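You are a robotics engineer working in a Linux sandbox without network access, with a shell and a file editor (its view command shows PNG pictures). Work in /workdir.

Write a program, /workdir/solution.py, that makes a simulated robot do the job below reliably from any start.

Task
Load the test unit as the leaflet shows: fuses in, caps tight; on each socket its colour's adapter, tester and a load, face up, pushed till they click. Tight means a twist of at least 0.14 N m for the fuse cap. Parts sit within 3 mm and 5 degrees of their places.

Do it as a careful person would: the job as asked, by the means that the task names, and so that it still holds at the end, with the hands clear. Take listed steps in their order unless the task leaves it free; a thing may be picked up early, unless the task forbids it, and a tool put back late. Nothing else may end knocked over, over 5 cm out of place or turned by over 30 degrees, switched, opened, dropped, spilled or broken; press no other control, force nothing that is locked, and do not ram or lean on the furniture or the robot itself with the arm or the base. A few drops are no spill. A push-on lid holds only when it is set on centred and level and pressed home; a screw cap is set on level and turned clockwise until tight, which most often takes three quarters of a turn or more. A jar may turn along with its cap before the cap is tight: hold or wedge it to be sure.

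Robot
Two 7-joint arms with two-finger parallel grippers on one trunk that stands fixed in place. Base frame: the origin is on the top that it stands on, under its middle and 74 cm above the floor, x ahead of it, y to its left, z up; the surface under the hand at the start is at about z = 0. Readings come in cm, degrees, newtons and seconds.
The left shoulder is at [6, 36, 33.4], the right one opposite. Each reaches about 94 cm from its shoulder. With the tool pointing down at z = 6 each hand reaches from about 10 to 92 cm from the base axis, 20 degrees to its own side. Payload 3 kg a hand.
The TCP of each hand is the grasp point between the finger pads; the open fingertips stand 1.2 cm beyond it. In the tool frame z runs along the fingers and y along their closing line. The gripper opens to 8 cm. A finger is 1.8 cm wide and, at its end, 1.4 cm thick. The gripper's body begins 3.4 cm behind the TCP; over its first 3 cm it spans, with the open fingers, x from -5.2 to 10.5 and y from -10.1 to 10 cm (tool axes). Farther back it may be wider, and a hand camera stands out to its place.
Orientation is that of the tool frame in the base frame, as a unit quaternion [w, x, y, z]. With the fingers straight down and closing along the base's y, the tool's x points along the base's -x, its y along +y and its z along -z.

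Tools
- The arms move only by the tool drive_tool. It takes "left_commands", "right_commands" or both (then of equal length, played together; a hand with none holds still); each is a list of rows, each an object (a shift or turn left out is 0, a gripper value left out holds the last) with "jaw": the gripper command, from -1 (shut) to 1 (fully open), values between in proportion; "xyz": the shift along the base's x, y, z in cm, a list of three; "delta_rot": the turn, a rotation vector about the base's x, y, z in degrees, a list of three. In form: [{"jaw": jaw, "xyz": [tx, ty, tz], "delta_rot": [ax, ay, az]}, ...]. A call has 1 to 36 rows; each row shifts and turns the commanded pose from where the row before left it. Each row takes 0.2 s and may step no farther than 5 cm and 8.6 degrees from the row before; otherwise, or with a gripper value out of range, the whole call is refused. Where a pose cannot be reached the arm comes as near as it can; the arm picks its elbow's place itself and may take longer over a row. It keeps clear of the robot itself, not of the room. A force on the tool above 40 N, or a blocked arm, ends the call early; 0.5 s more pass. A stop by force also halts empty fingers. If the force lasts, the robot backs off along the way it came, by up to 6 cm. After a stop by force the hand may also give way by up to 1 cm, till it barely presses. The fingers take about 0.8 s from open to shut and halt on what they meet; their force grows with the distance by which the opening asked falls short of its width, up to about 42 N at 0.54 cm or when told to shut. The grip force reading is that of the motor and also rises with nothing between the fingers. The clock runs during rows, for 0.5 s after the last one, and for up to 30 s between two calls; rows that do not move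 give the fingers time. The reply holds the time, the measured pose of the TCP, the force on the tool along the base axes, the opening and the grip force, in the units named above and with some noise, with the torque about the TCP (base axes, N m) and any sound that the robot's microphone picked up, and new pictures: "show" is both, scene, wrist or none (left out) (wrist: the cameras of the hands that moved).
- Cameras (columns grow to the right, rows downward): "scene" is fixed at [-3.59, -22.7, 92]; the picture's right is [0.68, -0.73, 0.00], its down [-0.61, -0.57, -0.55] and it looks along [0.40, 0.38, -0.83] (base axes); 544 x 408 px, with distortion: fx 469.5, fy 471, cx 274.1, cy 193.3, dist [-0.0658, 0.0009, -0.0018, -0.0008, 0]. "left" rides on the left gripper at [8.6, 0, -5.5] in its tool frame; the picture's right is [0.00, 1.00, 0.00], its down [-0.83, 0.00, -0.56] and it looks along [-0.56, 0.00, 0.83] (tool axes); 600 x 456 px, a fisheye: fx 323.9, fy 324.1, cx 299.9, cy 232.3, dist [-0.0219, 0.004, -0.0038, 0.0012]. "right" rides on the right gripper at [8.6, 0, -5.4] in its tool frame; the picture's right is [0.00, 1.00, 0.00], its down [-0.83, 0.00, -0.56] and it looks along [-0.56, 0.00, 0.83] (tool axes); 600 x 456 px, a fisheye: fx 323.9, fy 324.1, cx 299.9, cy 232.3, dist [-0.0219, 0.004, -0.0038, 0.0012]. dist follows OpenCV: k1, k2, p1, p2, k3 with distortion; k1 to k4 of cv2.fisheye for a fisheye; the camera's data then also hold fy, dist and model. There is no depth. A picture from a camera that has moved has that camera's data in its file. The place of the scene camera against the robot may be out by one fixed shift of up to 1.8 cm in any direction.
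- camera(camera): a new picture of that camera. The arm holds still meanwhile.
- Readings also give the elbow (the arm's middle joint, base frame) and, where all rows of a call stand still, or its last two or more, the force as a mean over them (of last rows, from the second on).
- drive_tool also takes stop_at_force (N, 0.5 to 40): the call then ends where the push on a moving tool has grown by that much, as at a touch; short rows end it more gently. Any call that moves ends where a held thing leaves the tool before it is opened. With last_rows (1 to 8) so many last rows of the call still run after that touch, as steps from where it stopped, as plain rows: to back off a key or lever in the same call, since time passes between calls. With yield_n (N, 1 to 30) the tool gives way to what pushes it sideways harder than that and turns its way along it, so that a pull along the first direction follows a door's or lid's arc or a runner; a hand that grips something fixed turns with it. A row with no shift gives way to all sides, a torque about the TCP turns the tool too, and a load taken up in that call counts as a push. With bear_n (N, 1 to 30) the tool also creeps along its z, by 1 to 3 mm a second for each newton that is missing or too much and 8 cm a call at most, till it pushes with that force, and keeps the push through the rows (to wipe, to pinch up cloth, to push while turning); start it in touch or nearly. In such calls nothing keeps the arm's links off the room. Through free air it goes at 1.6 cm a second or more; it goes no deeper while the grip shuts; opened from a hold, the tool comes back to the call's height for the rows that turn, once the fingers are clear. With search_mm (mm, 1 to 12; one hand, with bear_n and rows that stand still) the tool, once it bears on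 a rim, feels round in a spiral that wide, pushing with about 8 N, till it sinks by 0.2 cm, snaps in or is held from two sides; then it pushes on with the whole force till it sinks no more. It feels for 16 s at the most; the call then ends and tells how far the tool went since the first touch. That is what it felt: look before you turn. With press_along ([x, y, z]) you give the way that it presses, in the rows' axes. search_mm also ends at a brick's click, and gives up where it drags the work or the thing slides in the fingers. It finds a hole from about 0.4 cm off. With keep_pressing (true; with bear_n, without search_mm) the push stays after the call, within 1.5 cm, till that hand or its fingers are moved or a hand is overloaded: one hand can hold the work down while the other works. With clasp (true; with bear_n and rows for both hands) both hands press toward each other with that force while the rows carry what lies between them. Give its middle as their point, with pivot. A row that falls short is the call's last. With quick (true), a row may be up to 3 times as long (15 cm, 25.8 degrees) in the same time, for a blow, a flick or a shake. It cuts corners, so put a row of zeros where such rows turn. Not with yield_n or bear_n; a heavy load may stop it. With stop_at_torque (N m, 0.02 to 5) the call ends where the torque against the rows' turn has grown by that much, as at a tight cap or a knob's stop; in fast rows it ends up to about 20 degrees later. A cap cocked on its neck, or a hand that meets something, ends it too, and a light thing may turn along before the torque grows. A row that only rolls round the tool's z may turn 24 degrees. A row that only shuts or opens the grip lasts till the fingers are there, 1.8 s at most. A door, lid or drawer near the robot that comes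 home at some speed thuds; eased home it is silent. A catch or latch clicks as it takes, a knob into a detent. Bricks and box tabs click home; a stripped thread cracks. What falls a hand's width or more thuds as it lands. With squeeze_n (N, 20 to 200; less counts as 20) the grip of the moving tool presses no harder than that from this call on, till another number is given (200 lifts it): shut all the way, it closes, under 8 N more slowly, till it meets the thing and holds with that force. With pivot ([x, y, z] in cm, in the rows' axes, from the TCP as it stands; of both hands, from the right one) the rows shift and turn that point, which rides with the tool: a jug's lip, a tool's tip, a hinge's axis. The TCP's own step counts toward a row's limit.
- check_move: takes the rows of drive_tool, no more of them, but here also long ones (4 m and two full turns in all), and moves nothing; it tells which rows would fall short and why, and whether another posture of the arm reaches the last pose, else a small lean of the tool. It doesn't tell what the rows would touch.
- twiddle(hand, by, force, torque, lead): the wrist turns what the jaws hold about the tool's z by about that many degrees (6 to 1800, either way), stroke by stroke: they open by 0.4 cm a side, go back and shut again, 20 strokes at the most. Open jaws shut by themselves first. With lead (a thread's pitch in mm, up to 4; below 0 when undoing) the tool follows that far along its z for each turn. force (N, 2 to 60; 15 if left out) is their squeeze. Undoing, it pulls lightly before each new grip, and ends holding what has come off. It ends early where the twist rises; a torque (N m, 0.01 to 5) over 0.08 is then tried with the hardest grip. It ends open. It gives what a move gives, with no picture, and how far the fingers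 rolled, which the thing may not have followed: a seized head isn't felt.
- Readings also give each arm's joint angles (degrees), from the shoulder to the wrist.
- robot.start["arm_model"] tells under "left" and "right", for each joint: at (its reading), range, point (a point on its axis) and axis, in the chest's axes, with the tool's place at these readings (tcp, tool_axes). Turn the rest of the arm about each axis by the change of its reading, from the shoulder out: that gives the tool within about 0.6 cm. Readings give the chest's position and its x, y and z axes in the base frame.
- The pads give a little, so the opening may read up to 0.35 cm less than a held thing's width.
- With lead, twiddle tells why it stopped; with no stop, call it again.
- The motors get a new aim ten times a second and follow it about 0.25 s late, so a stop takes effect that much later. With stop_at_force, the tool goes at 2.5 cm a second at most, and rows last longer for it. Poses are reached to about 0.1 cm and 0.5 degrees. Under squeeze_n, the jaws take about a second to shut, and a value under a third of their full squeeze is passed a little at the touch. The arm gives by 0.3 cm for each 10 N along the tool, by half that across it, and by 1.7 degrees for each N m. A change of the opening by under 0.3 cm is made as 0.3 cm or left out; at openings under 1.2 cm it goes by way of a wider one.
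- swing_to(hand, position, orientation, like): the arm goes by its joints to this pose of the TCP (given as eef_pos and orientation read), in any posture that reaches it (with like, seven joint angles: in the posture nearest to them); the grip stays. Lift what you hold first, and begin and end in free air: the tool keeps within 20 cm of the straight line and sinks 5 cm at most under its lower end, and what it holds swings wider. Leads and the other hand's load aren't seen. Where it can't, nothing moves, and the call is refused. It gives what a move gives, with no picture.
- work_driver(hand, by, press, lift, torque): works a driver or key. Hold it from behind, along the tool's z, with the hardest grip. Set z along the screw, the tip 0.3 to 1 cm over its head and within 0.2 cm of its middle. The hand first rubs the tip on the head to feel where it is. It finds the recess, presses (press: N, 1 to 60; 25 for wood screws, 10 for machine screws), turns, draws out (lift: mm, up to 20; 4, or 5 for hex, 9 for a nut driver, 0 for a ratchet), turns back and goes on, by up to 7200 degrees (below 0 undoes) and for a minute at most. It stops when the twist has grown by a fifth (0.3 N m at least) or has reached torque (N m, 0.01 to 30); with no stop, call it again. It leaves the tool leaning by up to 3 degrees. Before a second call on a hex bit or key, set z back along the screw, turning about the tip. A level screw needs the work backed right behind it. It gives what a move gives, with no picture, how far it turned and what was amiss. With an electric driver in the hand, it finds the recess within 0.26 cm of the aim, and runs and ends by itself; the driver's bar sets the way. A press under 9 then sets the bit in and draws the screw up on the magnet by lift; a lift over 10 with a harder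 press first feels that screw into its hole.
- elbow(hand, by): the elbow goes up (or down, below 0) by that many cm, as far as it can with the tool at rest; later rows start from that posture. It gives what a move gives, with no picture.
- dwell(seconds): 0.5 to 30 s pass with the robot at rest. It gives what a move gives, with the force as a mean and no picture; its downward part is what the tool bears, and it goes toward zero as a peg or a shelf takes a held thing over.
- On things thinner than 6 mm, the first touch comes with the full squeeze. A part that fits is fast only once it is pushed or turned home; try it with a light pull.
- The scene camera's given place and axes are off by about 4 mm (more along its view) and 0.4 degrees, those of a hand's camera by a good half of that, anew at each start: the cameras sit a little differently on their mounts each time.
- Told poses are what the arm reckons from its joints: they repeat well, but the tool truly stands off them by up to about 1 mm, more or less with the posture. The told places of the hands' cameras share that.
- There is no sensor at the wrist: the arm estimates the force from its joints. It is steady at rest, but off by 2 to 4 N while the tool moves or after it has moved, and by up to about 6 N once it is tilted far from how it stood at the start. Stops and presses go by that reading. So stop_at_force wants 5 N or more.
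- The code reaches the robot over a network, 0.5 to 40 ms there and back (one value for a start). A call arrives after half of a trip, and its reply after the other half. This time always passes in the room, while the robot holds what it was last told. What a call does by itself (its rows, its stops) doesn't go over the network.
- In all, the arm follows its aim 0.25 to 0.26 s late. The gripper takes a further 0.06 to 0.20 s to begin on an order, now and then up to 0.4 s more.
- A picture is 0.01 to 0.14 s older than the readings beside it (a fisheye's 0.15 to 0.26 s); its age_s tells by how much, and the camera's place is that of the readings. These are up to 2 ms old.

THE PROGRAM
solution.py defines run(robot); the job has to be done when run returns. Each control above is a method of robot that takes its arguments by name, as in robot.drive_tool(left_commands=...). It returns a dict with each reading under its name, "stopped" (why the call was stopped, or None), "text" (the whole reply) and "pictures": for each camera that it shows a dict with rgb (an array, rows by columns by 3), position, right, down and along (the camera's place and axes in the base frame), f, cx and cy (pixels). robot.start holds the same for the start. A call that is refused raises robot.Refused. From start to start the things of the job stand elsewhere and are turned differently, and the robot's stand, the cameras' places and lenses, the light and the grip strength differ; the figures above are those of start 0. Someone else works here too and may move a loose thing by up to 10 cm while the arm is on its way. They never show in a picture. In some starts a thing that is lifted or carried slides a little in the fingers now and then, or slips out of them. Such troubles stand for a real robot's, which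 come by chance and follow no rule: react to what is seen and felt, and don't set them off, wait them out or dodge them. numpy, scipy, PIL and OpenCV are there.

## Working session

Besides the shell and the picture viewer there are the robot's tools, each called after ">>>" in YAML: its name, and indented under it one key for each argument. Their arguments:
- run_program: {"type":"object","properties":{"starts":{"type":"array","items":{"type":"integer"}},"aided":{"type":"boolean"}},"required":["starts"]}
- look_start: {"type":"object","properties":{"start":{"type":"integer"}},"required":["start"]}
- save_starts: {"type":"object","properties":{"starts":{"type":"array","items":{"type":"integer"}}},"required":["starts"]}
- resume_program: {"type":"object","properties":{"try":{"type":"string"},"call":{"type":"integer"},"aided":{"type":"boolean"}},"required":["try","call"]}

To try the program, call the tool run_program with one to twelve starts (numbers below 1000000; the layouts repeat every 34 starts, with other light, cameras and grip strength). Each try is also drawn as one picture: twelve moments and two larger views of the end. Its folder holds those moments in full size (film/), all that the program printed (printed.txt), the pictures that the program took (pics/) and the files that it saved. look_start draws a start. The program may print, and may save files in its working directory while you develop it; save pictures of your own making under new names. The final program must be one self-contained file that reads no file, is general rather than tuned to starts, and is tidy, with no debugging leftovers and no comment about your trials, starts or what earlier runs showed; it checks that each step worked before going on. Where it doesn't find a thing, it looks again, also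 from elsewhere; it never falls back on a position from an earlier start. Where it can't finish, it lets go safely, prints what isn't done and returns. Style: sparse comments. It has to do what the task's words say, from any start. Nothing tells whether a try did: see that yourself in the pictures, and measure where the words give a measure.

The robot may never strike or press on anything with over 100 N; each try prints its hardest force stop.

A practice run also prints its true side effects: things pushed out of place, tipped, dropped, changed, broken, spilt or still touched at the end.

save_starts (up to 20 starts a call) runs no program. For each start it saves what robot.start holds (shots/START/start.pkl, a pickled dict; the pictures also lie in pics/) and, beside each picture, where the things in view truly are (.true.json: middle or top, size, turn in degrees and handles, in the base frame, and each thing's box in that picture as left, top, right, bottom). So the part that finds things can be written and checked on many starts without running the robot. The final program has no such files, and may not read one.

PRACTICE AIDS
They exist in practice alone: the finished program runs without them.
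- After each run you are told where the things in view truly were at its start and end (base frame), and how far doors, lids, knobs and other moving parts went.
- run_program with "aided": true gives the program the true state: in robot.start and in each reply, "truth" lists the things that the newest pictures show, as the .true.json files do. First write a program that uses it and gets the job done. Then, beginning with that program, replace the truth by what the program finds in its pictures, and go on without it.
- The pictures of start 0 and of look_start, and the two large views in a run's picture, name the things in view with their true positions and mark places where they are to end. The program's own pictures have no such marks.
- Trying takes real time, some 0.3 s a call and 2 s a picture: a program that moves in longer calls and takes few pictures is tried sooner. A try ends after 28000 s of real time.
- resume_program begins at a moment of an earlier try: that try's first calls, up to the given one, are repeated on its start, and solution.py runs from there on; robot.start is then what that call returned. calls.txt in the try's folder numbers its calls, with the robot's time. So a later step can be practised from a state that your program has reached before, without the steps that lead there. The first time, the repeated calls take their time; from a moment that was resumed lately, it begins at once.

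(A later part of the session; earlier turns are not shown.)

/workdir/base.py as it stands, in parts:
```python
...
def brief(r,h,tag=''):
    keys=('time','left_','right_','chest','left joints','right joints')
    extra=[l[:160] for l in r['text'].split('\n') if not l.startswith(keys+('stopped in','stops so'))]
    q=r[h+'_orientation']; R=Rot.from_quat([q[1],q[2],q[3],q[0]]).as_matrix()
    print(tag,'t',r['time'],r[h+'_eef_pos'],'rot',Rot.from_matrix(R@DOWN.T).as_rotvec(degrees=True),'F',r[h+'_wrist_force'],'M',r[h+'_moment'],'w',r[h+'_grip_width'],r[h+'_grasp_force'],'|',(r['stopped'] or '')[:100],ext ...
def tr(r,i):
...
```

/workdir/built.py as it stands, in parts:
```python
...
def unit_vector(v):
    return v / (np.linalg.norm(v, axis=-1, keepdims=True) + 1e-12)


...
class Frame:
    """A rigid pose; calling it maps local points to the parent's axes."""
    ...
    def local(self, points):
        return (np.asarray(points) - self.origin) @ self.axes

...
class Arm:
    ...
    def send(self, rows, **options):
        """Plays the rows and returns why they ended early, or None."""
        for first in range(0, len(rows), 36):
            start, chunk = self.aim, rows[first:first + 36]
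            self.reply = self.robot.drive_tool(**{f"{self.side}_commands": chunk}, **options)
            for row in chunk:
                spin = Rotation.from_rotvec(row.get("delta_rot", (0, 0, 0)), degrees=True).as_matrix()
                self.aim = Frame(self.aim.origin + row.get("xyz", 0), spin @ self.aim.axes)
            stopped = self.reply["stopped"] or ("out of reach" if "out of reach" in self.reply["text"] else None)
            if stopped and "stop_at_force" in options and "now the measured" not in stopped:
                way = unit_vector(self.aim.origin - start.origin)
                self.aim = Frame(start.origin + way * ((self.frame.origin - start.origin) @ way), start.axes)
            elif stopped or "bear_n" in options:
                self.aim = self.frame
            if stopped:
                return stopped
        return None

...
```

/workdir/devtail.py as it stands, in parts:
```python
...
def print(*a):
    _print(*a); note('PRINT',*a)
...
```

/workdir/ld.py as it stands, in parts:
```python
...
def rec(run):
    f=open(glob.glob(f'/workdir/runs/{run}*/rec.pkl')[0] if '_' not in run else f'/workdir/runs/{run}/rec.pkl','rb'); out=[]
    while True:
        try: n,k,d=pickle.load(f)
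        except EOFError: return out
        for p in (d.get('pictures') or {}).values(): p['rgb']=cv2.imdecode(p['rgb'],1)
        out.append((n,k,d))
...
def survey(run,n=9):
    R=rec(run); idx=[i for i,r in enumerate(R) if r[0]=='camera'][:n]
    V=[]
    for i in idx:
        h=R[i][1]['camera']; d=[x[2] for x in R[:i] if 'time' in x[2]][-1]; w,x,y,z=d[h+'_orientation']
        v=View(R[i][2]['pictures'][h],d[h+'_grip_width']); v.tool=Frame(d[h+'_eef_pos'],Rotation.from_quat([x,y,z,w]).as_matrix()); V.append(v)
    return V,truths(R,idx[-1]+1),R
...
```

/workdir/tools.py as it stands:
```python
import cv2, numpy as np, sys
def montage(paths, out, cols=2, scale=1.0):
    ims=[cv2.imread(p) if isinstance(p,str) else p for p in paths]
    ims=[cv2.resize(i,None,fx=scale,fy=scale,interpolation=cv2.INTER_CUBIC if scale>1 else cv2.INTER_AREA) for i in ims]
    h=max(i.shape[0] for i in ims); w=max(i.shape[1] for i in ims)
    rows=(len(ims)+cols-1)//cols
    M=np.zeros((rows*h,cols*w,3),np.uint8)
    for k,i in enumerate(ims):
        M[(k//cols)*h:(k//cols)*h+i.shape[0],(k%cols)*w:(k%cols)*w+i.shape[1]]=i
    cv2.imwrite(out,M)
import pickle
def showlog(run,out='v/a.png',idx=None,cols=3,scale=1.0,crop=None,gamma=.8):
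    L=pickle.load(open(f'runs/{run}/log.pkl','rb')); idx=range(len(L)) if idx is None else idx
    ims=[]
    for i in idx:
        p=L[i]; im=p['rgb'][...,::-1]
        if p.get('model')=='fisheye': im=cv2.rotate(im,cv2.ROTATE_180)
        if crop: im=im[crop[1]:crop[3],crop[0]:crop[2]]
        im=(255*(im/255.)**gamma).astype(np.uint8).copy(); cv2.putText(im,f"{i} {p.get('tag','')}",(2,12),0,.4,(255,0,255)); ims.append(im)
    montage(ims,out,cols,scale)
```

```bash
cd /workdir; cat > t18.py <<'E'
from ld import *
run=sys.argv[1]; R=rec(run); side=sys.argv[2]
prev=None
for i,(n,k,d) in enumerate(R):
    if n=='drive_tool' and k.get('stop_at_force')==7 and i<int(sys.argv[3]):
        for j in (i-1,i):
            d=R[j][2]; w,x,y,z=d[side+'_orientation']; F=Frame(d[side+'_eef_pos'],Rotation.from_quat([x,y,z,w]).as_matrix())
            t=min([t for t in d['truth'] if 'fuse' in t['name']],key=lambda t:np.linalg.norm(np.subtract(t['centre'],F((0,0,1.5)))))
            print(j,t['name'][-4:],t['centre'],t['tilt'],'rel',F.local(t['centre']),'tcp',F.origin,'tooltilt %.1f'%(180-F.tilt),end=' | ')
        print()
E
python3 t18.py 028_start0 left 300; python3 t18.py 028_start11 right 130; python3 - <<'E'
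from ld import *
R=rec('028_start0'); print(R[33][2]['truth'][0])
E
```

```text
32 fuse [49.9, 31.4, 8.9] 3 rel [-0.09  0.07  1.5 ] tcp [49.72 31.33 10.39] tooltilt 3.3 | 33 fuse [49.9, 31.4, 8.5] 3 rel [-0.11  0.06  1.51] tcp [49.71 31.34 10.  ] tooltilt 3.2 | 
39 fuse [50.1, 31.3, 9.1] 1 rel [-0.1  -0.02  1.47] tcp [49.96 31.32 10.57] tooltilt 1.5 | 40 fuse [50.2, 31.4, 8.5] 1 rel [-0.11  0.07  1.51] tcp [50.05 31.33 10.01] tooltilt 1.5 | 
46 fuse [49.8, 31.4, 9.1] 1 rel [-0.13  0.04  1.51] tcp [49.68 31.37 10.61] tooltilt 0.4 | 47 fuse [49.7, 31.3, 6.7] 1 rel [-0.03 -0.    1.54] tcp [49.68 31.31  8.24] tooltilt 0.4 | 
64 fuse [49.7, 23.9, 8.9] 1 rel [0.07 0.08 1.47] tcp [49.75 23.82 10.37] tooltilt 0.9 | 65 fuse [49.7, 23.8, 8.3] 0 rel [0.07 0.02 1.48] tcp [49.75 23.78  9.78] tooltilt 0.9 | 
71 fuse [50.0, 23.9, 9.1] 3 rel [ 0.11 -0.    1.5 ] tcp [50.16 23.9  10.6 ] tooltilt 2.1 | 72 fuse [50.0, 23.9, 8.5] 3 rel [0.1  0.06 1.48] tcp [50.15 23.84  9.98] tooltilt 2.1 | 
78 fuse [49.6, 23.9, 9.2] 6 rel [ 0.07 -0.    1.44] tcp [49.81 23.91 10.63] tooltilt 5.5 | 79 fuse [49.6, 23.9, 8.5] 7 rel [0.1  0.01 1.43] tcp [49.84 23.9   9.91] tooltilt 5.5 | 
85 fuse [49.8, 24.1, 9.2] 8 rel [0.06 0.04 1.44] tcp [50.03 24.06 10.62] tooltilt 6.7 | 86 fuse [49.8, 24.1, 8.5] 8 rel [0.09 0.11 1.44] tcp [50.06 23.99  9.92] tooltilt 6.7 | 
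92 fuse [49.8, 23.8, 9.2] 8 rel [0.15 0.09 1.47] tcp [50.12 23.71 10.64] tooltilt 6.7 | 93 fuse [49.9, 23.8, 7.2] 8 rel [0.06 0.07 1.51] tcp [50.14 23.74  8.69] tooltilt 6.8 | 
110 fuse [49.8, 16.5, 9.0] 1 rel [-0.11  0.08  1.6 ] tcp [49.71 16.42 10.6 ] tooltilt 0.6 | 111 fuse [49.8, 16.4, 8.4] 2 rel [-0.04  0.07  1.59] tcp [49.78 16.33  9.99] tooltilt 0.7 | 
117 fuse [50.0, 16.4, 9.0] 4 rel [-0.06  0.05  1.64] tcp [50.04 16.35 10.64] tooltilt 3.4 | 118 fuse [50.0, 16.4, 8.5] 6 rel [-0.02  0.09  1.54] tcp [50.07 16.3  10.04] tooltilt 3.4 | 
124 fuse [49.7, 16.4, 9.1] 7 rel [-0.02  0.03  1.61] tcp [49.8  16.37 10.71] tooltilt 4.1 | 125 fuse [49.8, 16.3, 6.8] 5 rel [-0.08  0.02  1.6 ] tcp [49.83 16.28  8.4 ] tooltilt 3.9 | 
142 fuse [50.1, 9.0, 9.1] 2 rel [-0.59  0.08  1.55] tcp [49.47  8.92 10.64] tooltilt 1.4 | 143 fuse [50.2, 9.0, 8.5] 1 rel [-0.67  0.09  1.55] tcp [49.49  8.91 10.03] tooltilt 1.4 | 
149 fuse [50.3, 9.0, 9.2] 1 rel [-0.59  0.04  1.56] tcp [49.67  8.96 10.75] tooltilt 1.4 | 150 fuse [50.3, 9.0, 8.5] 1 rel [-0.59  0.06  1.55] tcp [49.67  8.94 10.04] tooltilt 1.4 | 
156 fuse [50.0, 8.8, 9.2] 0 rel [-0.67  0.07  1.57] tcp [49.31  8.73 10.76] tooltilt 0.7 | 157 fuse [50.0, 8.8, 8.5] 0 rel [-0.59  0.08  1.56] tcp [49.39  8.72 10.05] tooltilt 0.7 | 
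163 fuse [50.1, 9.1, 9.2] 1 rel [-0.61  0.08  1.6 ] tcp [49.51  9.02 10.81] tooltilt 0.7 | 164 fuse [50.1, 9.1, 8.5] 1 rel [-0.6   0.09  1.6 ] tcp [49.52  9.01 10.11] tooltilt 0.7 | 
170 fuse [50.1, 8.7, 9.3] 2 rel [-0.58  0.08  1.59] tcp [49.56  8.62 10.9 ] tooltilt 1.4 | 171 fuse [50.2, 8.7, 8.5] 2 rel [-0.66  0.09  1.62] tcp [49.58  8.61 10.14] tooltilt 1.4 | 
191 fuse [50.1, 8.9, 9.2] 4 rel [-0.37  0.08  1.49] tcp [49.84  8.82 10.71] tooltilt 4.1 | 192 fuse [50.1, 8.8, 8.5] 5 rel [-0.31  0.    1.53] tcp [49.9   8.79 10.05] tooltilt 4.1 | 
198 fuse [50.0, 8.9, 9.2] 9 rel [-0.29  0.07  1.53] tcp [49.94  8.83 10.76] tooltilt 8.5 | 199 fuse [50.0, 8.8, 7.7] 13 rel [-0.22  0.08  1.46] tcp [50.    8.72  9.18] tooltilt 8.4 | 
205 fuse [49.7, 8.9, 9.2] 9 rel [-0.28  0.05  1.52] tcp [49.63  8.84 10.74] tooltilt 8.0 | 206 fuse [49.7, 8.9, 8.4] 13 rel [-0.27  0.08  1.49] tcp [49.64  8.81  9.91] tooltilt 8.0 | 
212 fuse [49.9, 9.0, 9.2] 11 rel [-0.2   0.01  1.42] tcp [49.85  8.99 10.63] tooltilt 6.0 | 213 fuse [49.9, 8.9, 8.4] 9 rel [-0.22  0.02  1.41] tcp [49.83  8.88  9.83] tooltilt 6.0 | 
219 fuse [49.9, 8.6, 9.2] 9 rel [-0.27 -0.01  1.45] tcp [49.78  8.61 10.67] tooltilt 6.0 | 220 fuse [49.9, 8.7, 7.6] 9 rel [-0.22  0.02  1.46] tcp [49.83  8.68  9.08] tooltilt 6.0 | 
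240 fuse [49.8, 8.8, 9.1] 1 rel [-0.16  0.04  1.47] tcp [49.82  8.76 10.58] tooltilt 7.1 | 241 fuse [49.8, 8.8, 8.3] 1 rel [-0.21  0.02  1.49] tcp [49.78  8.78  9.8 ] tooltilt 7.1 | 
247 fuse [50.0, 8.8, 9.1] 0 rel [-0.12  0.04  1.47] tcp [50.04  8.76 10.57] tooltilt 6.3 | 248 fuse [50.1, 8.8, 8.5] 0 rel [-0.2   0.05  1.49] tcp [50.06  8.75 10.  ] tooltilt 6.3 | 
254 fuse [49.7, 8.8, 9.0] 0 rel [-0.17  0.01  1.48] tcp [49.7   8.79 10.49] tooltilt 6.5 | 255 fuse [49.7, 8.8, 6.6] 0 rel [-0.17  0.04  1.49] tcp [49.7   8.76  8.1 ] tooltilt 6.5 | 
272 fuse [49.7, 31.3, 6.1] 0 rel [ 0.11 -0.    4.79] tcp [49.87 31.3  10.89] tooltilt 0.7 | 273 fuse [49.7, 31.3, 6.1] 1 rel [0.14 0.05 2.77] tcp [49.87 31.25  8.87] tooltilt 0.7 | 
279 fuse [49.7, 31.3, 6.1] 1 rel [ 0.3  -0.01  4.87] tcp [50.06 31.31 10.97] tooltilt 0.7 | 280 fuse [49.8, 31.3, 6.1] 2 rel [0.26 0.02 3.23] tcp [50.1  31.28  9.33] tooltilt 0.7 | 
286 fuse [49.7, 31.3, 6.1] 0 rel [-0.06 -0.02  4.78] tcp [49.7  31.32 10.88] tooltilt 0.7 | 287 fuse [49.7, 31.3, 6.1] 0 rel [-0.01  0.1   2.52] tcp [49.71 31.21  8.62] tooltilt 0.6 | 
32 fuse [50.0, -8.7, 9.0] 2 rel [-0.1  -0.02  1.58] tcp [49.85 -8.68 10.58] tooltilt 1.7 | 33 fuse [49.9, -8.7, 8.5] 2 rel [-0.    0.03  1.52] tcp [49.85 -8.73 10.02] tooltilt 1.7 | 
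39 fuse [50.2, -8.7, 8.9] 4 rel [0.02 0.   1.49] tcp [50.11 -8.7  10.39] tooltilt 4.4 | 40 fuse [50.3, -8.7, 8.5] 3 rel [-0.07 -0.01  1.55] tcp [50.11 -8.69 10.04] tooltilt 4.4 | 
46 fuse [49.9, -8.7, 8.8] 3 rel [-0.05  0.05  1.57] tcp [49.72 -8.75 10.36] tooltilt 4.7 | 47 fuse [49.9, -8.8, 8.5] 3 rel [-0.02  0.01  1.5 ] tcp [49.76 -8.8   9.99] tooltilt 4.7 | 
53 fuse [50.1, -8.6, 8.9] 3 rel [-0.04 -0.06  1.5 ] tcp [49.92 -8.55 10.39] tooltilt 5.3 | 54 fuse [50.1, -8.5, 8.5] 3 rel [0.01 0.03 1.53] tcp [49.97 -8.54 10.02] tooltilt 5.3 | 
60 fuse [50.1, -8.9, 8.8] 3 rel [-0.02  0.02  1.57] tcp [49.93 -8.92 10.36] tooltilt 5.6 | 61 fuse [50.1, -8.8, 8.5] 3 rel [0.01 0.04 1.51] tcp [49.96 -8.84 10.  ] tooltilt 5.6 | 
81 fuse [49.9, -16.3, 8.9] 2 rel [-0.03 -0.05  1.5 ] tcp [ 49.81 -16.25  10.4 ] tooltilt 2.2 | 82 fuse [49.9, -16.3, 8.5] 2 rel [-0.04 -0.    1.48] tcp [ 49.8  -16.29   9.98] tooltilt 2.2 | 
88 fuse [50.1, -16.2, 8.9] 3 rel [0.02 0.05 1.47] tcp [ 50.05 -16.25  10.37] tooltilt 2.8 | 89 fuse [50.1, -16.2, 8.5] 2 rel [0.04 0.   1.5 ] tcp [ 50.07 -16.2   10.  ] tooltilt 2.8 | 
95 fuse [49.9, -16.3, 8.8] 3 rel [-0.04  0.    1.48] tcp [ 49.75 -16.3   10.27] tooltilt 4.4 | 96 fuse [49.9, -16.3, 8.5] 3 rel [0.01 0.   1.47] tcp [ 49.8  -16.3    9.97] tooltilt 4.4 | 
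102 fuse [50.0, -16.1, 8.8] 4 rel [0.06 0.04 1.48] tcp [ 49.94 -16.14  10.28] tooltilt 4.8 | 103 fuse [50.0, -16.1, 8.5] 3 rel [0.05 0.   1.48] tcp [ 49.93 -16.1    9.98] tooltilt 4.8 | 
109 fuse [50.0, -16.5, 8.8] 3 rel [ 0.03 -0.06  1.48] tcp [ 49.91 -16.44  10.28] tooltilt 4.5 | 110 fuse [50.0, -16.4, 8.5] 3 rel [ 0.01 -0.01  1.46] tcp [ 49.9  -16.39   9.96] tooltilt 4.5 | 
{'name': 'cartridge fuse', 'centre': [43.7, 33.0, 1.9], 'size': [1.0, 1.0, 3.8], 'yaw': 73.0, 'tilt': 0, 'foot_top_z': [0.0, 3.8]}
```

```bash
cd /workdir; python3 - <<'E'
from ld import *
for run,side in (('028_start0','left'),('028_start11','right')):
    R=rec(run); last=None
    print(R[0][2]['arm_model'][side]['range'])
    for i,(n,k,d) in enumerate(R):
        if 'time' in d:
            q=np.array(d[side+'_joint angles'])
            if last is None or abs(q-last)[[0,2,4]].max()>25:
                print(i,q,d[side+'_eef_pos'],d[side+'_elbow']); last=q
E
```

```text
[[-164.0, 164.0], [-99.0, 99.0], [-164.0, 164.0], [6.0, 174.0], [-164.0, 164.0], [-33.0, 179.0], [-209.0, 119.0]]
0 [  3.  -48.7 -12.9 164.4 -10.7  64.   -0.8] [34.52, 41.02, 30.06] [-12.28, 38.8, 60.28]
3 [ 26.4  15.1  16.8 113.5  17.2  59.5  63. ] [45.21, -6.48, 23.9] [19.11, 26.79, 61.91]
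13 [  9.7 -12.7   5.9 153.5 -10.6  47.3 -41.9] [42.85, 27.85, 19.88] [6.89, 35.03, 65.99]
54 [ 38.8  -5.8  41.3 160.7   9.   23.8 101.8] [13.81, -0.74, 13.0] [4.9, 29.9, 65.5]
57 [ 54.7   9.9  19.4 158.8 -16.1  12.2 119.5] [13.87, -0.98, 6.66] [11.29, 23.7, 63.21]
61 [ 30.8   1.2 -15.3 146.7   1.1  32.1  14.5] [49.41, 23.95, 15.95] [14.5, 33.4, 64.82]
177 [ 56.8  11.4   1.3 169.4  -1.9  -0.9  59.8] [21.94, 9.62, 3.53] [13.67, 23.87, 62.71]
225 [ 54.3   6.5   9.6 168.7  37.3  11.   26.7] [20.75, 11.11, 4.69] [11.68, 25.71, 63.91]
237 [ 36.   13.5  -5.7 127.6   7.3  46.1  24.8] [50.6, 8.88, 15.99] [18.9, 27.61, 62.19]
321 [ 10.4  11.7  -3.8 149.    2.5  19.1 -33.9] [49.62, 31.3, 8.5] [20.31, 33.9, 62.71]
364 [-20.1  20.1  -8.6 153.3  24.    7.4 -81.7] [38.76, 58.08, 2.46] [23.01, 43.51, 60.31]
366 [ -8.4  -2.1 -26.1 157.3  -2.1  24.6 -62.4] [38.69, 58.11, 13.08] [11.61, 40.5, 65.31]
367 [ 15.2   1.1   0.5 146.7  -0.2  32.3  15.7] [49.41, 23.82, 16.04] [14.49, 33.61, 64.81]
458 [  6.9  -3.7  10.3 164.7 -41.6   5.8  58.4] [41.21, 20.69, 13.05] [11.79, 33.79, 65.5]
459 [  7.8  15.7   3.4 149.6 -92.2   3.7 102.6] [43.08, 20.72, 6.04] [22.3, 33.3, 61.6]
464 [  3.1  -3.6  14.6 164.8 -40.    5.7  57.2] [41.15, 20.6, 12.97] [11.91, 33.62, 65.4]
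491 [  3.6  16.7  18.8 141.5 -13.3  23.2  72.1] [49.38, 16.33, 8.6] [22.39, 32.31, 61.39]
560 [ 17.4 -12.8  14.1 166.8  23.4  58.9  12.3] [22.93, 20.89, 13.07] [6.21, 33.81, 66.01]
575 [ 11.3   5.6   9.9 168.5  -8.6   5.9  29.8] [35.5, 23.03, 6.04] [16.7, 32.39, 64.1]
684 [ -14.4   23.1   36.1  147.9 -100.5   10.9   90.1] [39.0, 12.23, 5.35] [25.1, 35.89, 59.89]
689 [-68.   27.1  90.  159.3 -81.   25.2  68.6] [37.05, 13.18, 13.02] [18.99, 46.3, 61.49]
690 [-105.2   12.7  163.2  168.4  -41.6   27.7  118.4] [22.82, 8.46, 13.16] [8.49, 35.91, 66.01]
[[-164.0, 164.0], [-99.0, 99.0], [-164.0, 164.0], [6.0, 174.0], [-164.0, 164.0], [-33.0, 179.0], [-209.0, 119.0]]
0 [  6.5  -7.7   5.7 124.7   0.9  63.   11.7] [55.55, -25.09, 35.02] [9.81, -34.7, 65.79]
64 [ 49.4  -3.2  26.9 158.2  -8.3  26.3 113.7] [15.79, 1.15, 13.01] [6.79, -29.29, 65.41]
66 [ 85.6  14.5 -11.1 156.2 -13.   11.3 117.9] [16.34, 0.91, 4.51] [8.81, -20.4, 62.01]
72 [101.6   9.9 -23.1 157.9  15.7  13.7  93.7] [16.18, 0.98, 7.05] [6.6, -22.71, 63.2]
78 [ 78.    8.2 -52.7 141.5  11.6  33.9  16.4] [49.54, -16.36, 16.0] [14.4, -28.11, 64.0]
113 [109.4  -3.4 -34.9 158.1 -14.6  26.4 117.8] [15.92, 1.18, 12.99] [8.79, -29.81, 65.29]
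115 [101.   15.7 -20.7 156.5  17.3  10.2  94. ] [16.19, 1.0, 4.53] [5.8, -19.79, 61.69]
118 [110.9  -3.8 -37.1 158.7 -11.5  25.4 114.4] [16.07, 1.06, 13.0] [9.1, -30.1, 65.41]
121 [107.5  10.6 -28.  157.7  20.   13.8  90.6] [16.17, 1.02, 6.96] [5.82, -22.39, 63.12]
126 [114.1  -4.6 -41.2 159.4  -7.5  24.1 109.8] [16.23, 0.85, 13.03] [9.5, -30.4, 65.4]
127 [ 88.5   4.5 -71.9 146.3   7.7  32.5  10.3] [49.55, -23.79, 16.01] [14.0, -31.2, 64.71]
131 [ 70.6  18.  -49.  145.9  33.2  22.7  -7.3] [49.89, -23.59, 9.95] [16.79, -24.01, 61.79]
134 [ 90.9  -0.9 -75.2 149.5  -4.   28.   19.4] [48.95, -23.79, 16.02] [13.91, -34.29, 65.01]
136 [ 78.1  12.3 -57.7 149.   24.1  19.7  -0.8] [50.13, -23.73, 12.73] [15.1, -26.6, 63.3]
141 [ 90.8  -6.8 -77.2 152.3 -20.1  24.4  31.5] [48.24, -23.82, 15.99] [14.1, -37.79, 65.0]
143 [ 76.6  11.4 -55.1 151.5  24.8  13.3  -0.7] [49.87, -23.69, 12.55] [15.11, -27.0, 63.4]
148 [ 84.5  -9.4 -72.8 155.2 -33.1  20.3  41.9] [47.42, -23.77, 16.01] [13.59, -39.5, 65.0]
150 [ 74.7  11.7 -52.5 152.1  25.4   9.6  -0.8] [50.2, -23.57, 12.58] [15.3, -26.8, 63.3]
155 [ 81.2 -10.2 -70.3 156.5 -40.5  18.5  48. ] [46.9, -23.82, 16.03] [13.21, -39.99, 65.0]
157 [ 133.6  -12.2 -125.4  149.7  -48.9   14.9   53.3] [50.28, -23.98, 12.76] [18.7, -39.6, 63.3]
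162 [131.9  -8.5 -62.3 161.7 -53.5  19.6  89.5] [15.36, 0.54, 12.95] [12.0, -31.81, 65.2]
164 [103.8  17.9 -25.5 160.2  -3.1  -2.9  52.8] [16.41, 1.17, 4.19] [5.5, -18.8, 61.2]
167 [130.6  -8.1 -60.7 161.7 -43.5  19.5  80.5] [15.5, 0.63, 12.98] [11.8, -31.69, 65.29]
169 [ 139.   -11.1 -111.6  149.4  -22.    28.3   46.9] [43.19, -13.66, 12.93] [17.9, -36.09, 63.8]
170 [ 152.4  -24.6 -129.6  145.9  -47.8   25.6   65.1] [43.22, -13.71, 7.0] [24.77, -38.69, 59.99]
175 [ 126.9  -23.6 -102.   147.9  -43.4   34.9   61.8] [43.02, -13.82, 12.95] [20.99, -42.51, 61.67]
176 [ 93.5 -28.4 -91.6 146.2 -44.7  42.3  38. ] [49.48, -31.31, 15.97] [15.11, -50.69, 61.09]
194 [ 115.7  -23.2 -118.4  148.1  -55.6   24.    46.4] [49.73, -31.28, 9.9] [19.51, -47.31, 60.89]
197 [ 83.4 -19.8 -83.3 152.9 -42.4  29.7  36.8] [48.27, -31.33, 16.0] [13.03, -46.69, 63.5]
199 [ 107.9  -16.5 -108.5  150.5  -43.4   22.2   37.9] [49.91, -31.09, 12.84] [17.0, -44.5, 63.01]
204 [ 79.2 -16.4 -79.2 154.6 -38.5  25.9  34.2] [47.97, -31.32, 15.93] [12.6, -44.8, 64.18]
206 [ 110.2  -13.9 -110.8  151.3  -38.3   20.3   33.8] [49.87, -31.49, 12.73] [16.8, -43.09, 63.4]
211 [ 158.6  -39.6 -115.5  126.1  -61.2   46.1   83.9] [47.03, 0.93, 13.0] [30.0, -37.4, 55.5]
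218 [ 86.2 -50.8 -86.  160.9 -71.8  54.3  62.8] [38.81, -27.2, 13.05] [12.59, -60.62, 53.81]
222 [ 105.1  -51.2 -112.3  155.8  -91.2   46.1   73.6] [38.64, -27.16, 3.38] [20.31, -59.69, 50.81]
224 [ 85.9 -49.4 -85.6 161.3 -71.   53.2  62.7] [38.58, -27.2, 12.99] [12.5, -60.09, 54.51]
225 [134.3 -48.5 -99.9 129.8 -60.1  58.6  71.9] [49.51, -8.74, 15.99] [29.0, -47.92, 53.32]
260 [163.8 -87.9 -91.  109.2 -97.7  89.1  93.4] [47.72, 10.6, 13.0] [38.6, -36.89, 34.42]
```

```bash
cd /workdir; cat > t18.py <<'E'
from ld import *
run=sys.argv[1]; R=rec(run); side=sys.argv[2]; name=sys.argv[3]
for i in map(int,sys.argv[4:]):
    d=R[i][2]
    if 'time' not in d: continue
    w,x,y,z=d[side+'_orientation']; F=Frame(d[side+'_eef_pos'],Rotation.from_quat([x,y,z,w]).as_matrix())
    t=min([t for t in d['truth'] if name in t['name']],key=lambda t:np.linalg.norm(np.subtract(t['centre'],F((0,0,1.5)))))
    print(i,t['centre'],t['tilt'],t['yaw'],'rel',F.local(t['centre']),'tcp',F.origin,'tooltilt %.1f'%(180-F.tilt),d[side+'_wrist_force'],d[side+'_grip_width'])
E
python3 t18.py 028_start0 left cap 266 267 268 269 272 273 279 280 286 287 288 289 290 364 365 370 371 377 378 384 385 386 387 462 463 468 469 475 476 482 483 578 579 584 585 586 587;  python3 t18.py 028_start0 left adapter 662 663 665 668 669 675 676 677 678 679
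```

```text
266 [43.2, 20.6, 1.4] 0 -102.0 rel [-7.01 -8.07  1.02] tcp [36.23 28.7   2.42] tooltilt 0.3 [-0.8, -0.1, 0.8] 4.34
267 [43.2, 20.6, 1.4] 0 -102.0 rel [-7.   -8.09  0.99] tcp [36.22 28.71  2.4 ] tooltilt 0.3 [-1.1, -0.8, 0.1] 2.66
268 [43.2, 20.6, 1.4] 0 -102.0 rel [-7.08 -8.07 11.54] tcp [36.18 28.73 12.94] tooltilt 0.3 [-1.1, -0.4, -0.6] 2.66
269 [43.2, 20.6, 1.4] 0 -102.0 rel [  6.27 -10.71  14.65] tcp [49.55 31.33 16.  ] tooltilt 0.3 [0.1, -0.5, 0.6] 2.66
272 [43.2, 20.6, 1.4] 0 -102.0 rel [  6.53 -10.71   9.57] tcp [49.87 31.3  10.89] tooltilt 0.7 [-0.6, -0.3, 1.3] 2.66
273 [43.2, 20.6, 1.4] 0 -102.0 rel [  6.56 -10.66   7.55] tcp [49.87 31.25  8.87] tooltilt 0.7 [-1.1, -1.0, 1.4] 2.66
279 [43.2, 20.6, 1.4] 0 -102.0 rel [  6.72 -10.72   9.65] tcp [50.06 31.31 10.97] tooltilt 0.7 [-0.7, -0.5, 1.2] 2.66
280 [43.2, 20.6, 1.4] 0 -102.0 rel [  6.78 -10.69   8.01] tcp [50.1  31.28  9.33] tooltilt 0.7 [-0.8, -1.2, 1.9] 2.66
286 [43.2, 20.6, 1.4] 0 -102.0 rel [  6.36 -10.73   9.56] tcp [49.7  31.32 10.88] tooltilt 0.7 [0.0, 0.1, 0.7] 2.66
287 [43.2, 20.6, 1.4] 0 -102.0 rel [  6.39 -10.62   7.31] tcp [49.71 31.21  8.62] tooltilt 0.6 [-0.7, -0.3, 1.6] 2.66
288 [43.2, 20.6, 1.4] 0 -102.0 rel [  6.39 -10.63   7.31] tcp [49.71 31.22  8.62] tooltilt 0.6 [-0.8, -3.9, 1.1] 2.66
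289 [43.2, 20.6, 1.4] 0 -102.0 rel [  6.34 -10.82   7.27] tcp [49.71 31.37  8.6 ] tooltilt 1.1 [-0.5, -0.1, 1.0] 3.67
290 [43.2, 20.6, 1.4] 0 -102.0 rel [  6.27 -10.76   7.12] tcp [49.56 31.31  8.53] tooltilt 0.4 [-0.9, -0.3, 0.7] 3.67
364 [38.9, 58.0, 1.4] 0 112.0 rel [-0.16 -0.    1.06] tcp [38.76 58.08  2.46] tooltilt 0.1 [-1.1, -1.7, 0.7] 4.3
365 [38.9, 58.0, 1.4] 0 112.0 rel [-0.17  0.    1.05] tcp [38.75 58.08  2.45] tooltilt 0.1 [-1.2, -1.7, 0.7] 2.69
370 [49.7, 23.9, 10.0] 0 143.0 rel [-0.12  0.04  1.09] tcp [49.58 23.85 11.09] tooltilt 0.3 [-0.1, -1.2, 0.9] 2.69
371 [49.8, 23.8, 7.9] 0 143.0 rel [-0.18 -0.    1.1 ] tcp [49.62 23.8   9.  ] tooltilt 0.3 [0.7, -1.4, 1.7] 2.69
377 [49.9, 23.8, 10.0] 1 143.0 rel [-0.2   0.02  1.08] tcp [49.71 23.77 11.08] tooltilt 0.4 [-0.2, -0.5, 0.9] 2.69
378 [49.9, 23.8, 8.3] 1 143.0 rel [-0.17  0.01  1.  ] tcp [49.74 23.79  9.3 ] tooltilt 0.5 [-0.4, 0.5, 0.0] 2.69
384 [49.6, 23.8, 10.0] 1 143.0 rel [-0.19  0.02  1.08] tcp [49.42 23.77 11.08] tooltilt 0.4 [0.3, -0.1, 0.6] 2.69
385 [49.7, 23.8, 7.7] 0 142.0 rel [-0.19  0.07  1.05] tcp [49.52 23.73  8.75] tooltilt 0.4 [1.7, -2.3, 0.3] 2.69
386 [49.7, 23.8, 7.7] 0 142.0 rel [-0.19  0.07  1.05] tcp [49.52 23.73  8.75] tooltilt 0.4 [1.6, -2.7, 0.3] 2.69
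387 [49.7, 23.8, 7.7] 0 142.0 rel [-0.27 -0.03  1.09] tcp [49.44 23.83  8.79] tooltilt 0.7 [-0.4, -0.5, 0.6] 3.7
462 [43.2, 20.6, 1.4] 0 -102.0 rel [ 0.17 -0.01  1.  ] tcp [43.1  20.61  2.41] tooltilt 15.1 [0.9, 0.4, 1.1] 4.3
463 [43.2, 20.7, 1.4] 0 -102.0 rel [0.17 0.09 1.  ] tcp [43.1  20.61  2.41] tooltilt 15.1 [0.8, 0.4, 1.1] 2.69
468 [49.8, 16.4, 9.9] 1 -103.0 rel [0.21 0.05 1.01] tcp [49.76 16.35 10.93] tooltilt 14.0 [-0.6, 0.1, 0.1] 2.69
469 [49.8, 16.4, 7.9] 1 -103.0 rel [0.21 0.09 1.01] tcp [49.76 16.31  8.93] tooltilt 14.0 [-0.8, -0.1, 1.2] 2.69
475 [50.0, 16.3, 10.0] 0 -102.0 rel [0.18 0.01 1.03] tcp [49.91 16.29 11.04] tooltilt 14.9 [0.8, -0.1, 0.6] 2.69
476 [50.0, 16.3, 8.4] 0 -102.0 rel [0.21 0.   0.97] tcp [49.95 16.3   9.39] tooltilt 14.9 [0.0, 0.3, 1.9] 2.69
482 [49.7, 16.4, 9.9] 1 -104.0 rel [0.32 0.07 1.34] tcp [49.62 16.33 11.27] tooltilt 16.7 [1.0, 0.8, -0.2] 2.66
483 [49.7, 16.3, 7.7] 0 -104.0 rel [0.29 0.06 1.29] tcp [49.61 16.24  9.02] tooltilt 16.7 [-0.2, -0.7, 1.6] 2.66
578 [35.6, 23.1, 1.4] 0 -49.0 rel [-0.02  0.04  0.99] tcp [35.58 23.06  2.39] tooltilt 0.2 [0.3, 0.1, 0.6] 4.3
579 [35.6, 23.1, 1.4] 0 -49.0 rel [-0.02  0.04  0.99] tcp [35.58 23.06  2.39] tooltilt 0.2 [0.4, 0.1, 0.7] 2.66
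584 [49.8, 8.9, 10.1] 0 -49.0 rel [-0.08  0.09  0.97] tcp [49.72  8.81 11.07] tooltilt 0.2 [0.2, -0.7, 0.7] 2.66
585 [49.8, 8.8, 7.9] 0 -49.0 rel [-0.04  0.01  1.04] tcp [49.76  8.79  8.94] tooltilt 0.2 [-0.2, -0.8, 3.2] 2.66
586 [49.8, 8.8, 7.9] 0 -49.0 rel [-0.05  0.01  1.03] tcp [49.75  8.79  8.93] tooltilt 0.2 [-0.4, -0.9, 2.9] 2.66
587 [49.7, 8.8, 7.7] 0 -49.0 rel [0.05 0.01 1.23] tcp [49.75  8.79  8.93] tooltilt 0.2 [0.0, -0.8, 2.4] 3.67
662 [38.0, 39.8, 1.6] 90 -85.0 rel [-1.87  0.08  0.59] tcp [36.15 39.56  2.19] tooltilt 0.2 [1.9, 0.1, 0.8] 5.88
663 [38.0, 39.8, 1.6] 90 -85.0 rel [-1.86  0.07  0.59] tcp [36.15 39.57  2.19] tooltilt 0.2 [2.1, 0.1, 0.9] 4.37
665 [50.8, 31.4, 12.0] 90 -90.0 rel [-1.9   0.05  0.55] tcp [48.9  31.35 12.55] tooltilt 0.1 [0.2, -0.4, 0.0] 4.37
668 [41.2, 31.4, 3.1] 90 -90.0 rel [-1.88  0.02  0.6 ] tcp [39.32 31.38  3.7 ] tooltilt 0.3 [-0.6, 0.7, 0.4] 4.37
669 [41.8, 31.3, 3.2] 90 -90.0 rel [-1.89 -0.02  0.54] tcp [39.91 31.32  3.74] tooltilt 0.1 [-0.3, -0.3, 0.4] 4.37
675 [41.3, 31.4, 3.3] 90 -90.0 rel [-1.91  0.07  0.6 ] tcp [39.39 31.33  3.9 ] tooltilt 0.2 [0.3, 0.0, 0.8] 4.37
676 [43.3, 31.3, 3.2] 90 -90.0 rel [-1.89  0.05  0.56] tcp [41.41 31.25  3.76] tooltilt 0.2 [-0.4, -0.9, -2.0] 4.37
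677 [43.3, 31.3, 3.2] 90 -90.0 rel [-1.9   0.05  0.56] tcp [41.4  31.25  3.76] tooltilt 0.2 [0.5, -0.7, -2.7] 4.37
678 [43.3, 31.3, 3.2] 90 -90.0 rel [-1.87  0.06  0.67] tcp [41.43 31.24  3.86] tooltilt 0.3 [-0.4, -0.2, 0.6] 5.35
679 [43.3, 31.3, 3.2] 90 -90.0 rel [-1.82  0.08  9.87] tcp [41.42 31.24 13.06] tooltilt 0.4 [-0.2, -1.0, 1.3] 5.35
```

```bash
cd /workdir; python3 - <<'E'
from ld import *
R=rec('028_start0'); side='left'
aim=np.array(R[0][2]['left_eef_pos'],float)
for i,(n,k,d) in enumerate(R[:135]):
    if n=='drive_tool' and 'left_commands' in k:
        dl=np.sum([r.get('xyz',(0,0,0)) for r in k['left_commands']],0); a0=aim; aim=aim+dl; p=np.array(d['left_eef_pos'])
        if d['stopped']:
            w=unit_vector(dl); aim=a0+w*((p-a0)@w)
        if i>20: print(i,len(k['left_commands']),dl,'err',p-aim,(d['stopped'] or '')[:200] if i<45 else (d['stopped'] or '')[:10])
E
```

```text
22 10 [ -5.42 -43.42 -10.94] err [-0.04 -0.03  0.03] 
23 3 [ 0.    0.   -5.99] err [-0.02  0.01  0.05] 
25 1 [-0.04 -0.13 -0.28] err [ 0.02 -0.    0.  ] 
26 2 [ 0.   0.  -3.3] err [-0.02  0.07 -0.01] 
27 1 [0 0 0] err [-0.02  0.08 -0.02] 
28 3 [0.   0.   9.56] err [-0.    0.01  0.06] 
29 8 [ 9.71 27.59  3.  ] err [-0.04  0.11  0.04] 
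31 2 [ 0.29 -0.03 -3.12] err [0.01 0.03 0.  ] 
32 2 [ 0.   0.  -2.5] err [-0.01  0.03  0.01] 
33 12 [ 0.    0.   -2.35] err [-0.02  0.04 -0.  ] stopped in row 4 (left hand): the force on the tool changed by as much as was asked; the commanded pose now lies on the row's line, as far along as the tool got
34 1 [0.   0.   0.38] err [-0.01  0.01  0.01] 
35 1 [0.  0.  3.6] err [ 0.03  0.03 -0.08] 
36 2 [-0.89  0.03  2.02] err [-0.03  0.07 -0.06] 
38 1 [ 1.14 -0.04 -2.95] err [ 0.03 -0.02 -0.03] 
39 2 [ 0.   0.  -2.5] err [-0.01  0.03  0.02] 
40 12 [ 0.    0.   -2.35] err [ 0.08  0.04 -0.  ] stopped in row 5 (left hand): the force on the tool changed by as much as was asked; the commanded pose now lies on the row's line, as far along as the tool got
41 1 [0.   0.   0.54] err [0.02 0.03 0.02] 
42 1 [0.  0.  3.6] err [0.06 0.01 0.03] 
43 2 [-0.81  0.04  1.85] err [ 0.02  0.03 -0.07] 
45 1 [ 0.5  -0.02 -2.88] err [ 0.05  0.07 -0.02] 
46 2 [ 0.   0.  -2.5] err [ 0.02  0.06 -0.01] 
47 12 [ 0.    0.   -2.35] err [ 0.02  0.   -0.03] 
48 1 [ 0.    0.   -0.03] err [0.02 0.   0.  ] 
49 1 [0 0 0] err [ 0.03  0.   -0.05] 
50 1 [ 0.01 -0.    4.76] err [-0.    0.   -0.09] 
51 2 [0.35 0.02 3.  ] err [ 0.04  0.03 -0.1 ] 
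54 11 [-36.16 -32.18  -3.  ] err [-0.05  0.11  0.  ] 
55 3 [ 0.  0. -6.] err [ 0.02  0.02 -0.06] 
57 1 [ 0.04 -0.16 -0.28] err [-0.03  0.03 -0.06] 
58 2 [ 0.   0.  -3.3] err [ 0.06  0.04 -0.04] 
59 1 [0 0 0] err [ 0.06  0.04 -0.05] 
60 3 [0.   0.   9.58] err [-0.08  0.08 -0.08] 
61 11 [35.52 24.84  3.  ] err [-0.01  0.12 -0.05] 
63 1 [ 0.34 -0.07 -3.03] err [-0.    0.07  0.02] 
64 2 [ 0.   0.  -2.5] err [-0.01  0.06 -0.1 ] 
65 12 [ 0.    0.   -2.35] err [-0.01  0.02 -0.  ] stopped in
66 1 [0.   0.   0.69] err [-0.03  0.08  0.02] 
67 1 [0.  0.  3.6] err [-0.    0.08 -0.01] 
68 2 [-0.51  0.07  1.93] err [0.   0.09 0.04] 
70 1 [ 0.86 -0.02 -2.88] err [ 0.02  0.09 -0.03] 
71 2 [ 0.   0.  -2.5] err [ 0.05  0.1  -0.02] 
72 12 [ 0.    0.   -2.35] err [ 0.04  0.04 -0.  ] stopped in
73 1 [0.   0.   0.64] err [-0.    0.05 -0.02] 
74 1 [0.  0.  3.6] err [0.04 0.09 0.05] 
75 2 [-0.29  0.02  1.78] err [ 0.04  0.11 -0.03] 
77 1 [-0.02 -0.02 -2.85] err [ 0.03  0.06 -0.07] 
78 2 [ 0.   0.  -2.5] err [ 0.01  0.11 -0.02] 
79 12 [ 0.    0.   -2.35] err [ 0.04  0.1  -0.  ] stopped in
80 1 [0.   0.   0.74] err [0.01 0.11 0.02] 
81 1 [0.  0.  3.6] err [ 0.    0.09 -0.02] 
82 2 [0.64 0.02 1.75] err [0.02 0.13 0.02] 
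84 1 [-0.43  0.16 -2.86] err [0.04 0.08 0.03] 
85 2 [ 0.   0.  -2.5] err [ 0.03  0.08 -0.02] 
86 12 [ 0.    0.   -2.35] err [ 0.06  0.01 -0.  ] stopped in
87 1 [0.   0.   0.72] err [0.   0.05 0.03] 
88 1 [0.  0.  3.6] err [-0.02  0.07  0.08] 
89 2 [ 0.51 -0.16  1.76] err [-0.01  0.1   0.04] 
91 1 [-0.43 -0.21 -2.84] err [ 0.02  0.12 -0.  ] 
92 2 [ 0.   0.  -2.5] err [ 0.05  0.09 -0.02] 
93 12 [ 0.    0.   -2.35] err [ 0.07  0.12 -0.  ] stopped in
94 1 [ 0.  0. -0.] err [0.07 0.12 0.  ] 
95 1 [0 0 0] err [0.08 0.12 0.  ] 
96 1 [ 0.09 -0.    4.31] err [-0.01  0.07  0.04] 
97 2 [0.35 0.21 3.  ] err [-0.    0.12  0.06] 
100 4 [-14.26  -2.67  -3.  ] err [ 0.05  0.08 -0.01] 
101 3 [ 0.    0.   -5.95] err [0.06 0.07 0.02] 
103 1 [-0.07 -0.08 -0.28] err [0.06 0.06 0.07] 
104 2 [ 0.   0.  -3.3] err [ 0.07  0.04 -0.01] 
105 1 [0 0 0] err [ 0.07  0.04 -0.01] 
106 3 [0.   0.   9.53] err [-0.03  0.08  0.05] 
107 4 [13.24 -4.75  3.  ] err [0.   0.05 0.02] 
109 1 [ 0.33  0.02 -2.91] err [0.02 0.1  0.05] 
110 2 [ 0.   0.  -2.5] err [-0.03  0.07  0.01] 
111 12 [ 0.    0.   -2.35] err [ 0.04 -0.02 -0.  ] stopped in
112 1 [0.  0.  0.6] err [ 0.04  0.05 -0.03] 
113 1 [0.  0.  3.6] err [ 0.01  0.06 -0.03] 
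114 2 [-0.18 -0.02  1.81] err [0.06 0.06 0.  ] 
116 1 [ 0.46 -0.03 -2.85] err [ 0.02  0.1  -0.01] 
117 2 [ 0.   0.  -2.5] err [ 0.01  0.05 -0.01] 
118 12 [ 0.    0.   -2.35] err [ 0.04  0.   -0.  ] stopped in
119 1 [0.   0.   0.61] err [0.05 0.   0.02] 
120 1 [0.  0.  3.6] err [0.01 0.1  0.09] 
121 2 [-0.01  0.03  1.75] err [-0.01  0.08  0.07] 
123 1 [-0.25 -0.04 -2.83] err [ 0.03  0.08 -0.02] 
124 2 [ 0.   0.  -2.5] err [0.03 0.08 0.04] 
125 12 [ 0.    0.   -2.35] err [ 0.06 -0.01  0.08] 
126 1 [0.   0.   0.08] err [0.04 0.   0.  ] 
127 1 [0 0 0] err [ 0.02  0.03 -0.07] 
128 1 [ 0.07 -0.    4.6 ] err [ 0.02  0.04 -0.01] 
129 2 [0.65 0.04 3.  ] err [ 0.06  0.12 -0.02] 
132 4 [-7.37 16.79 -3.  ] err [-0.03  0.03 -0.07] 
133 3 [ 0.    0.   -5.95] err [ 0.05  0.09 -0.02] 
```

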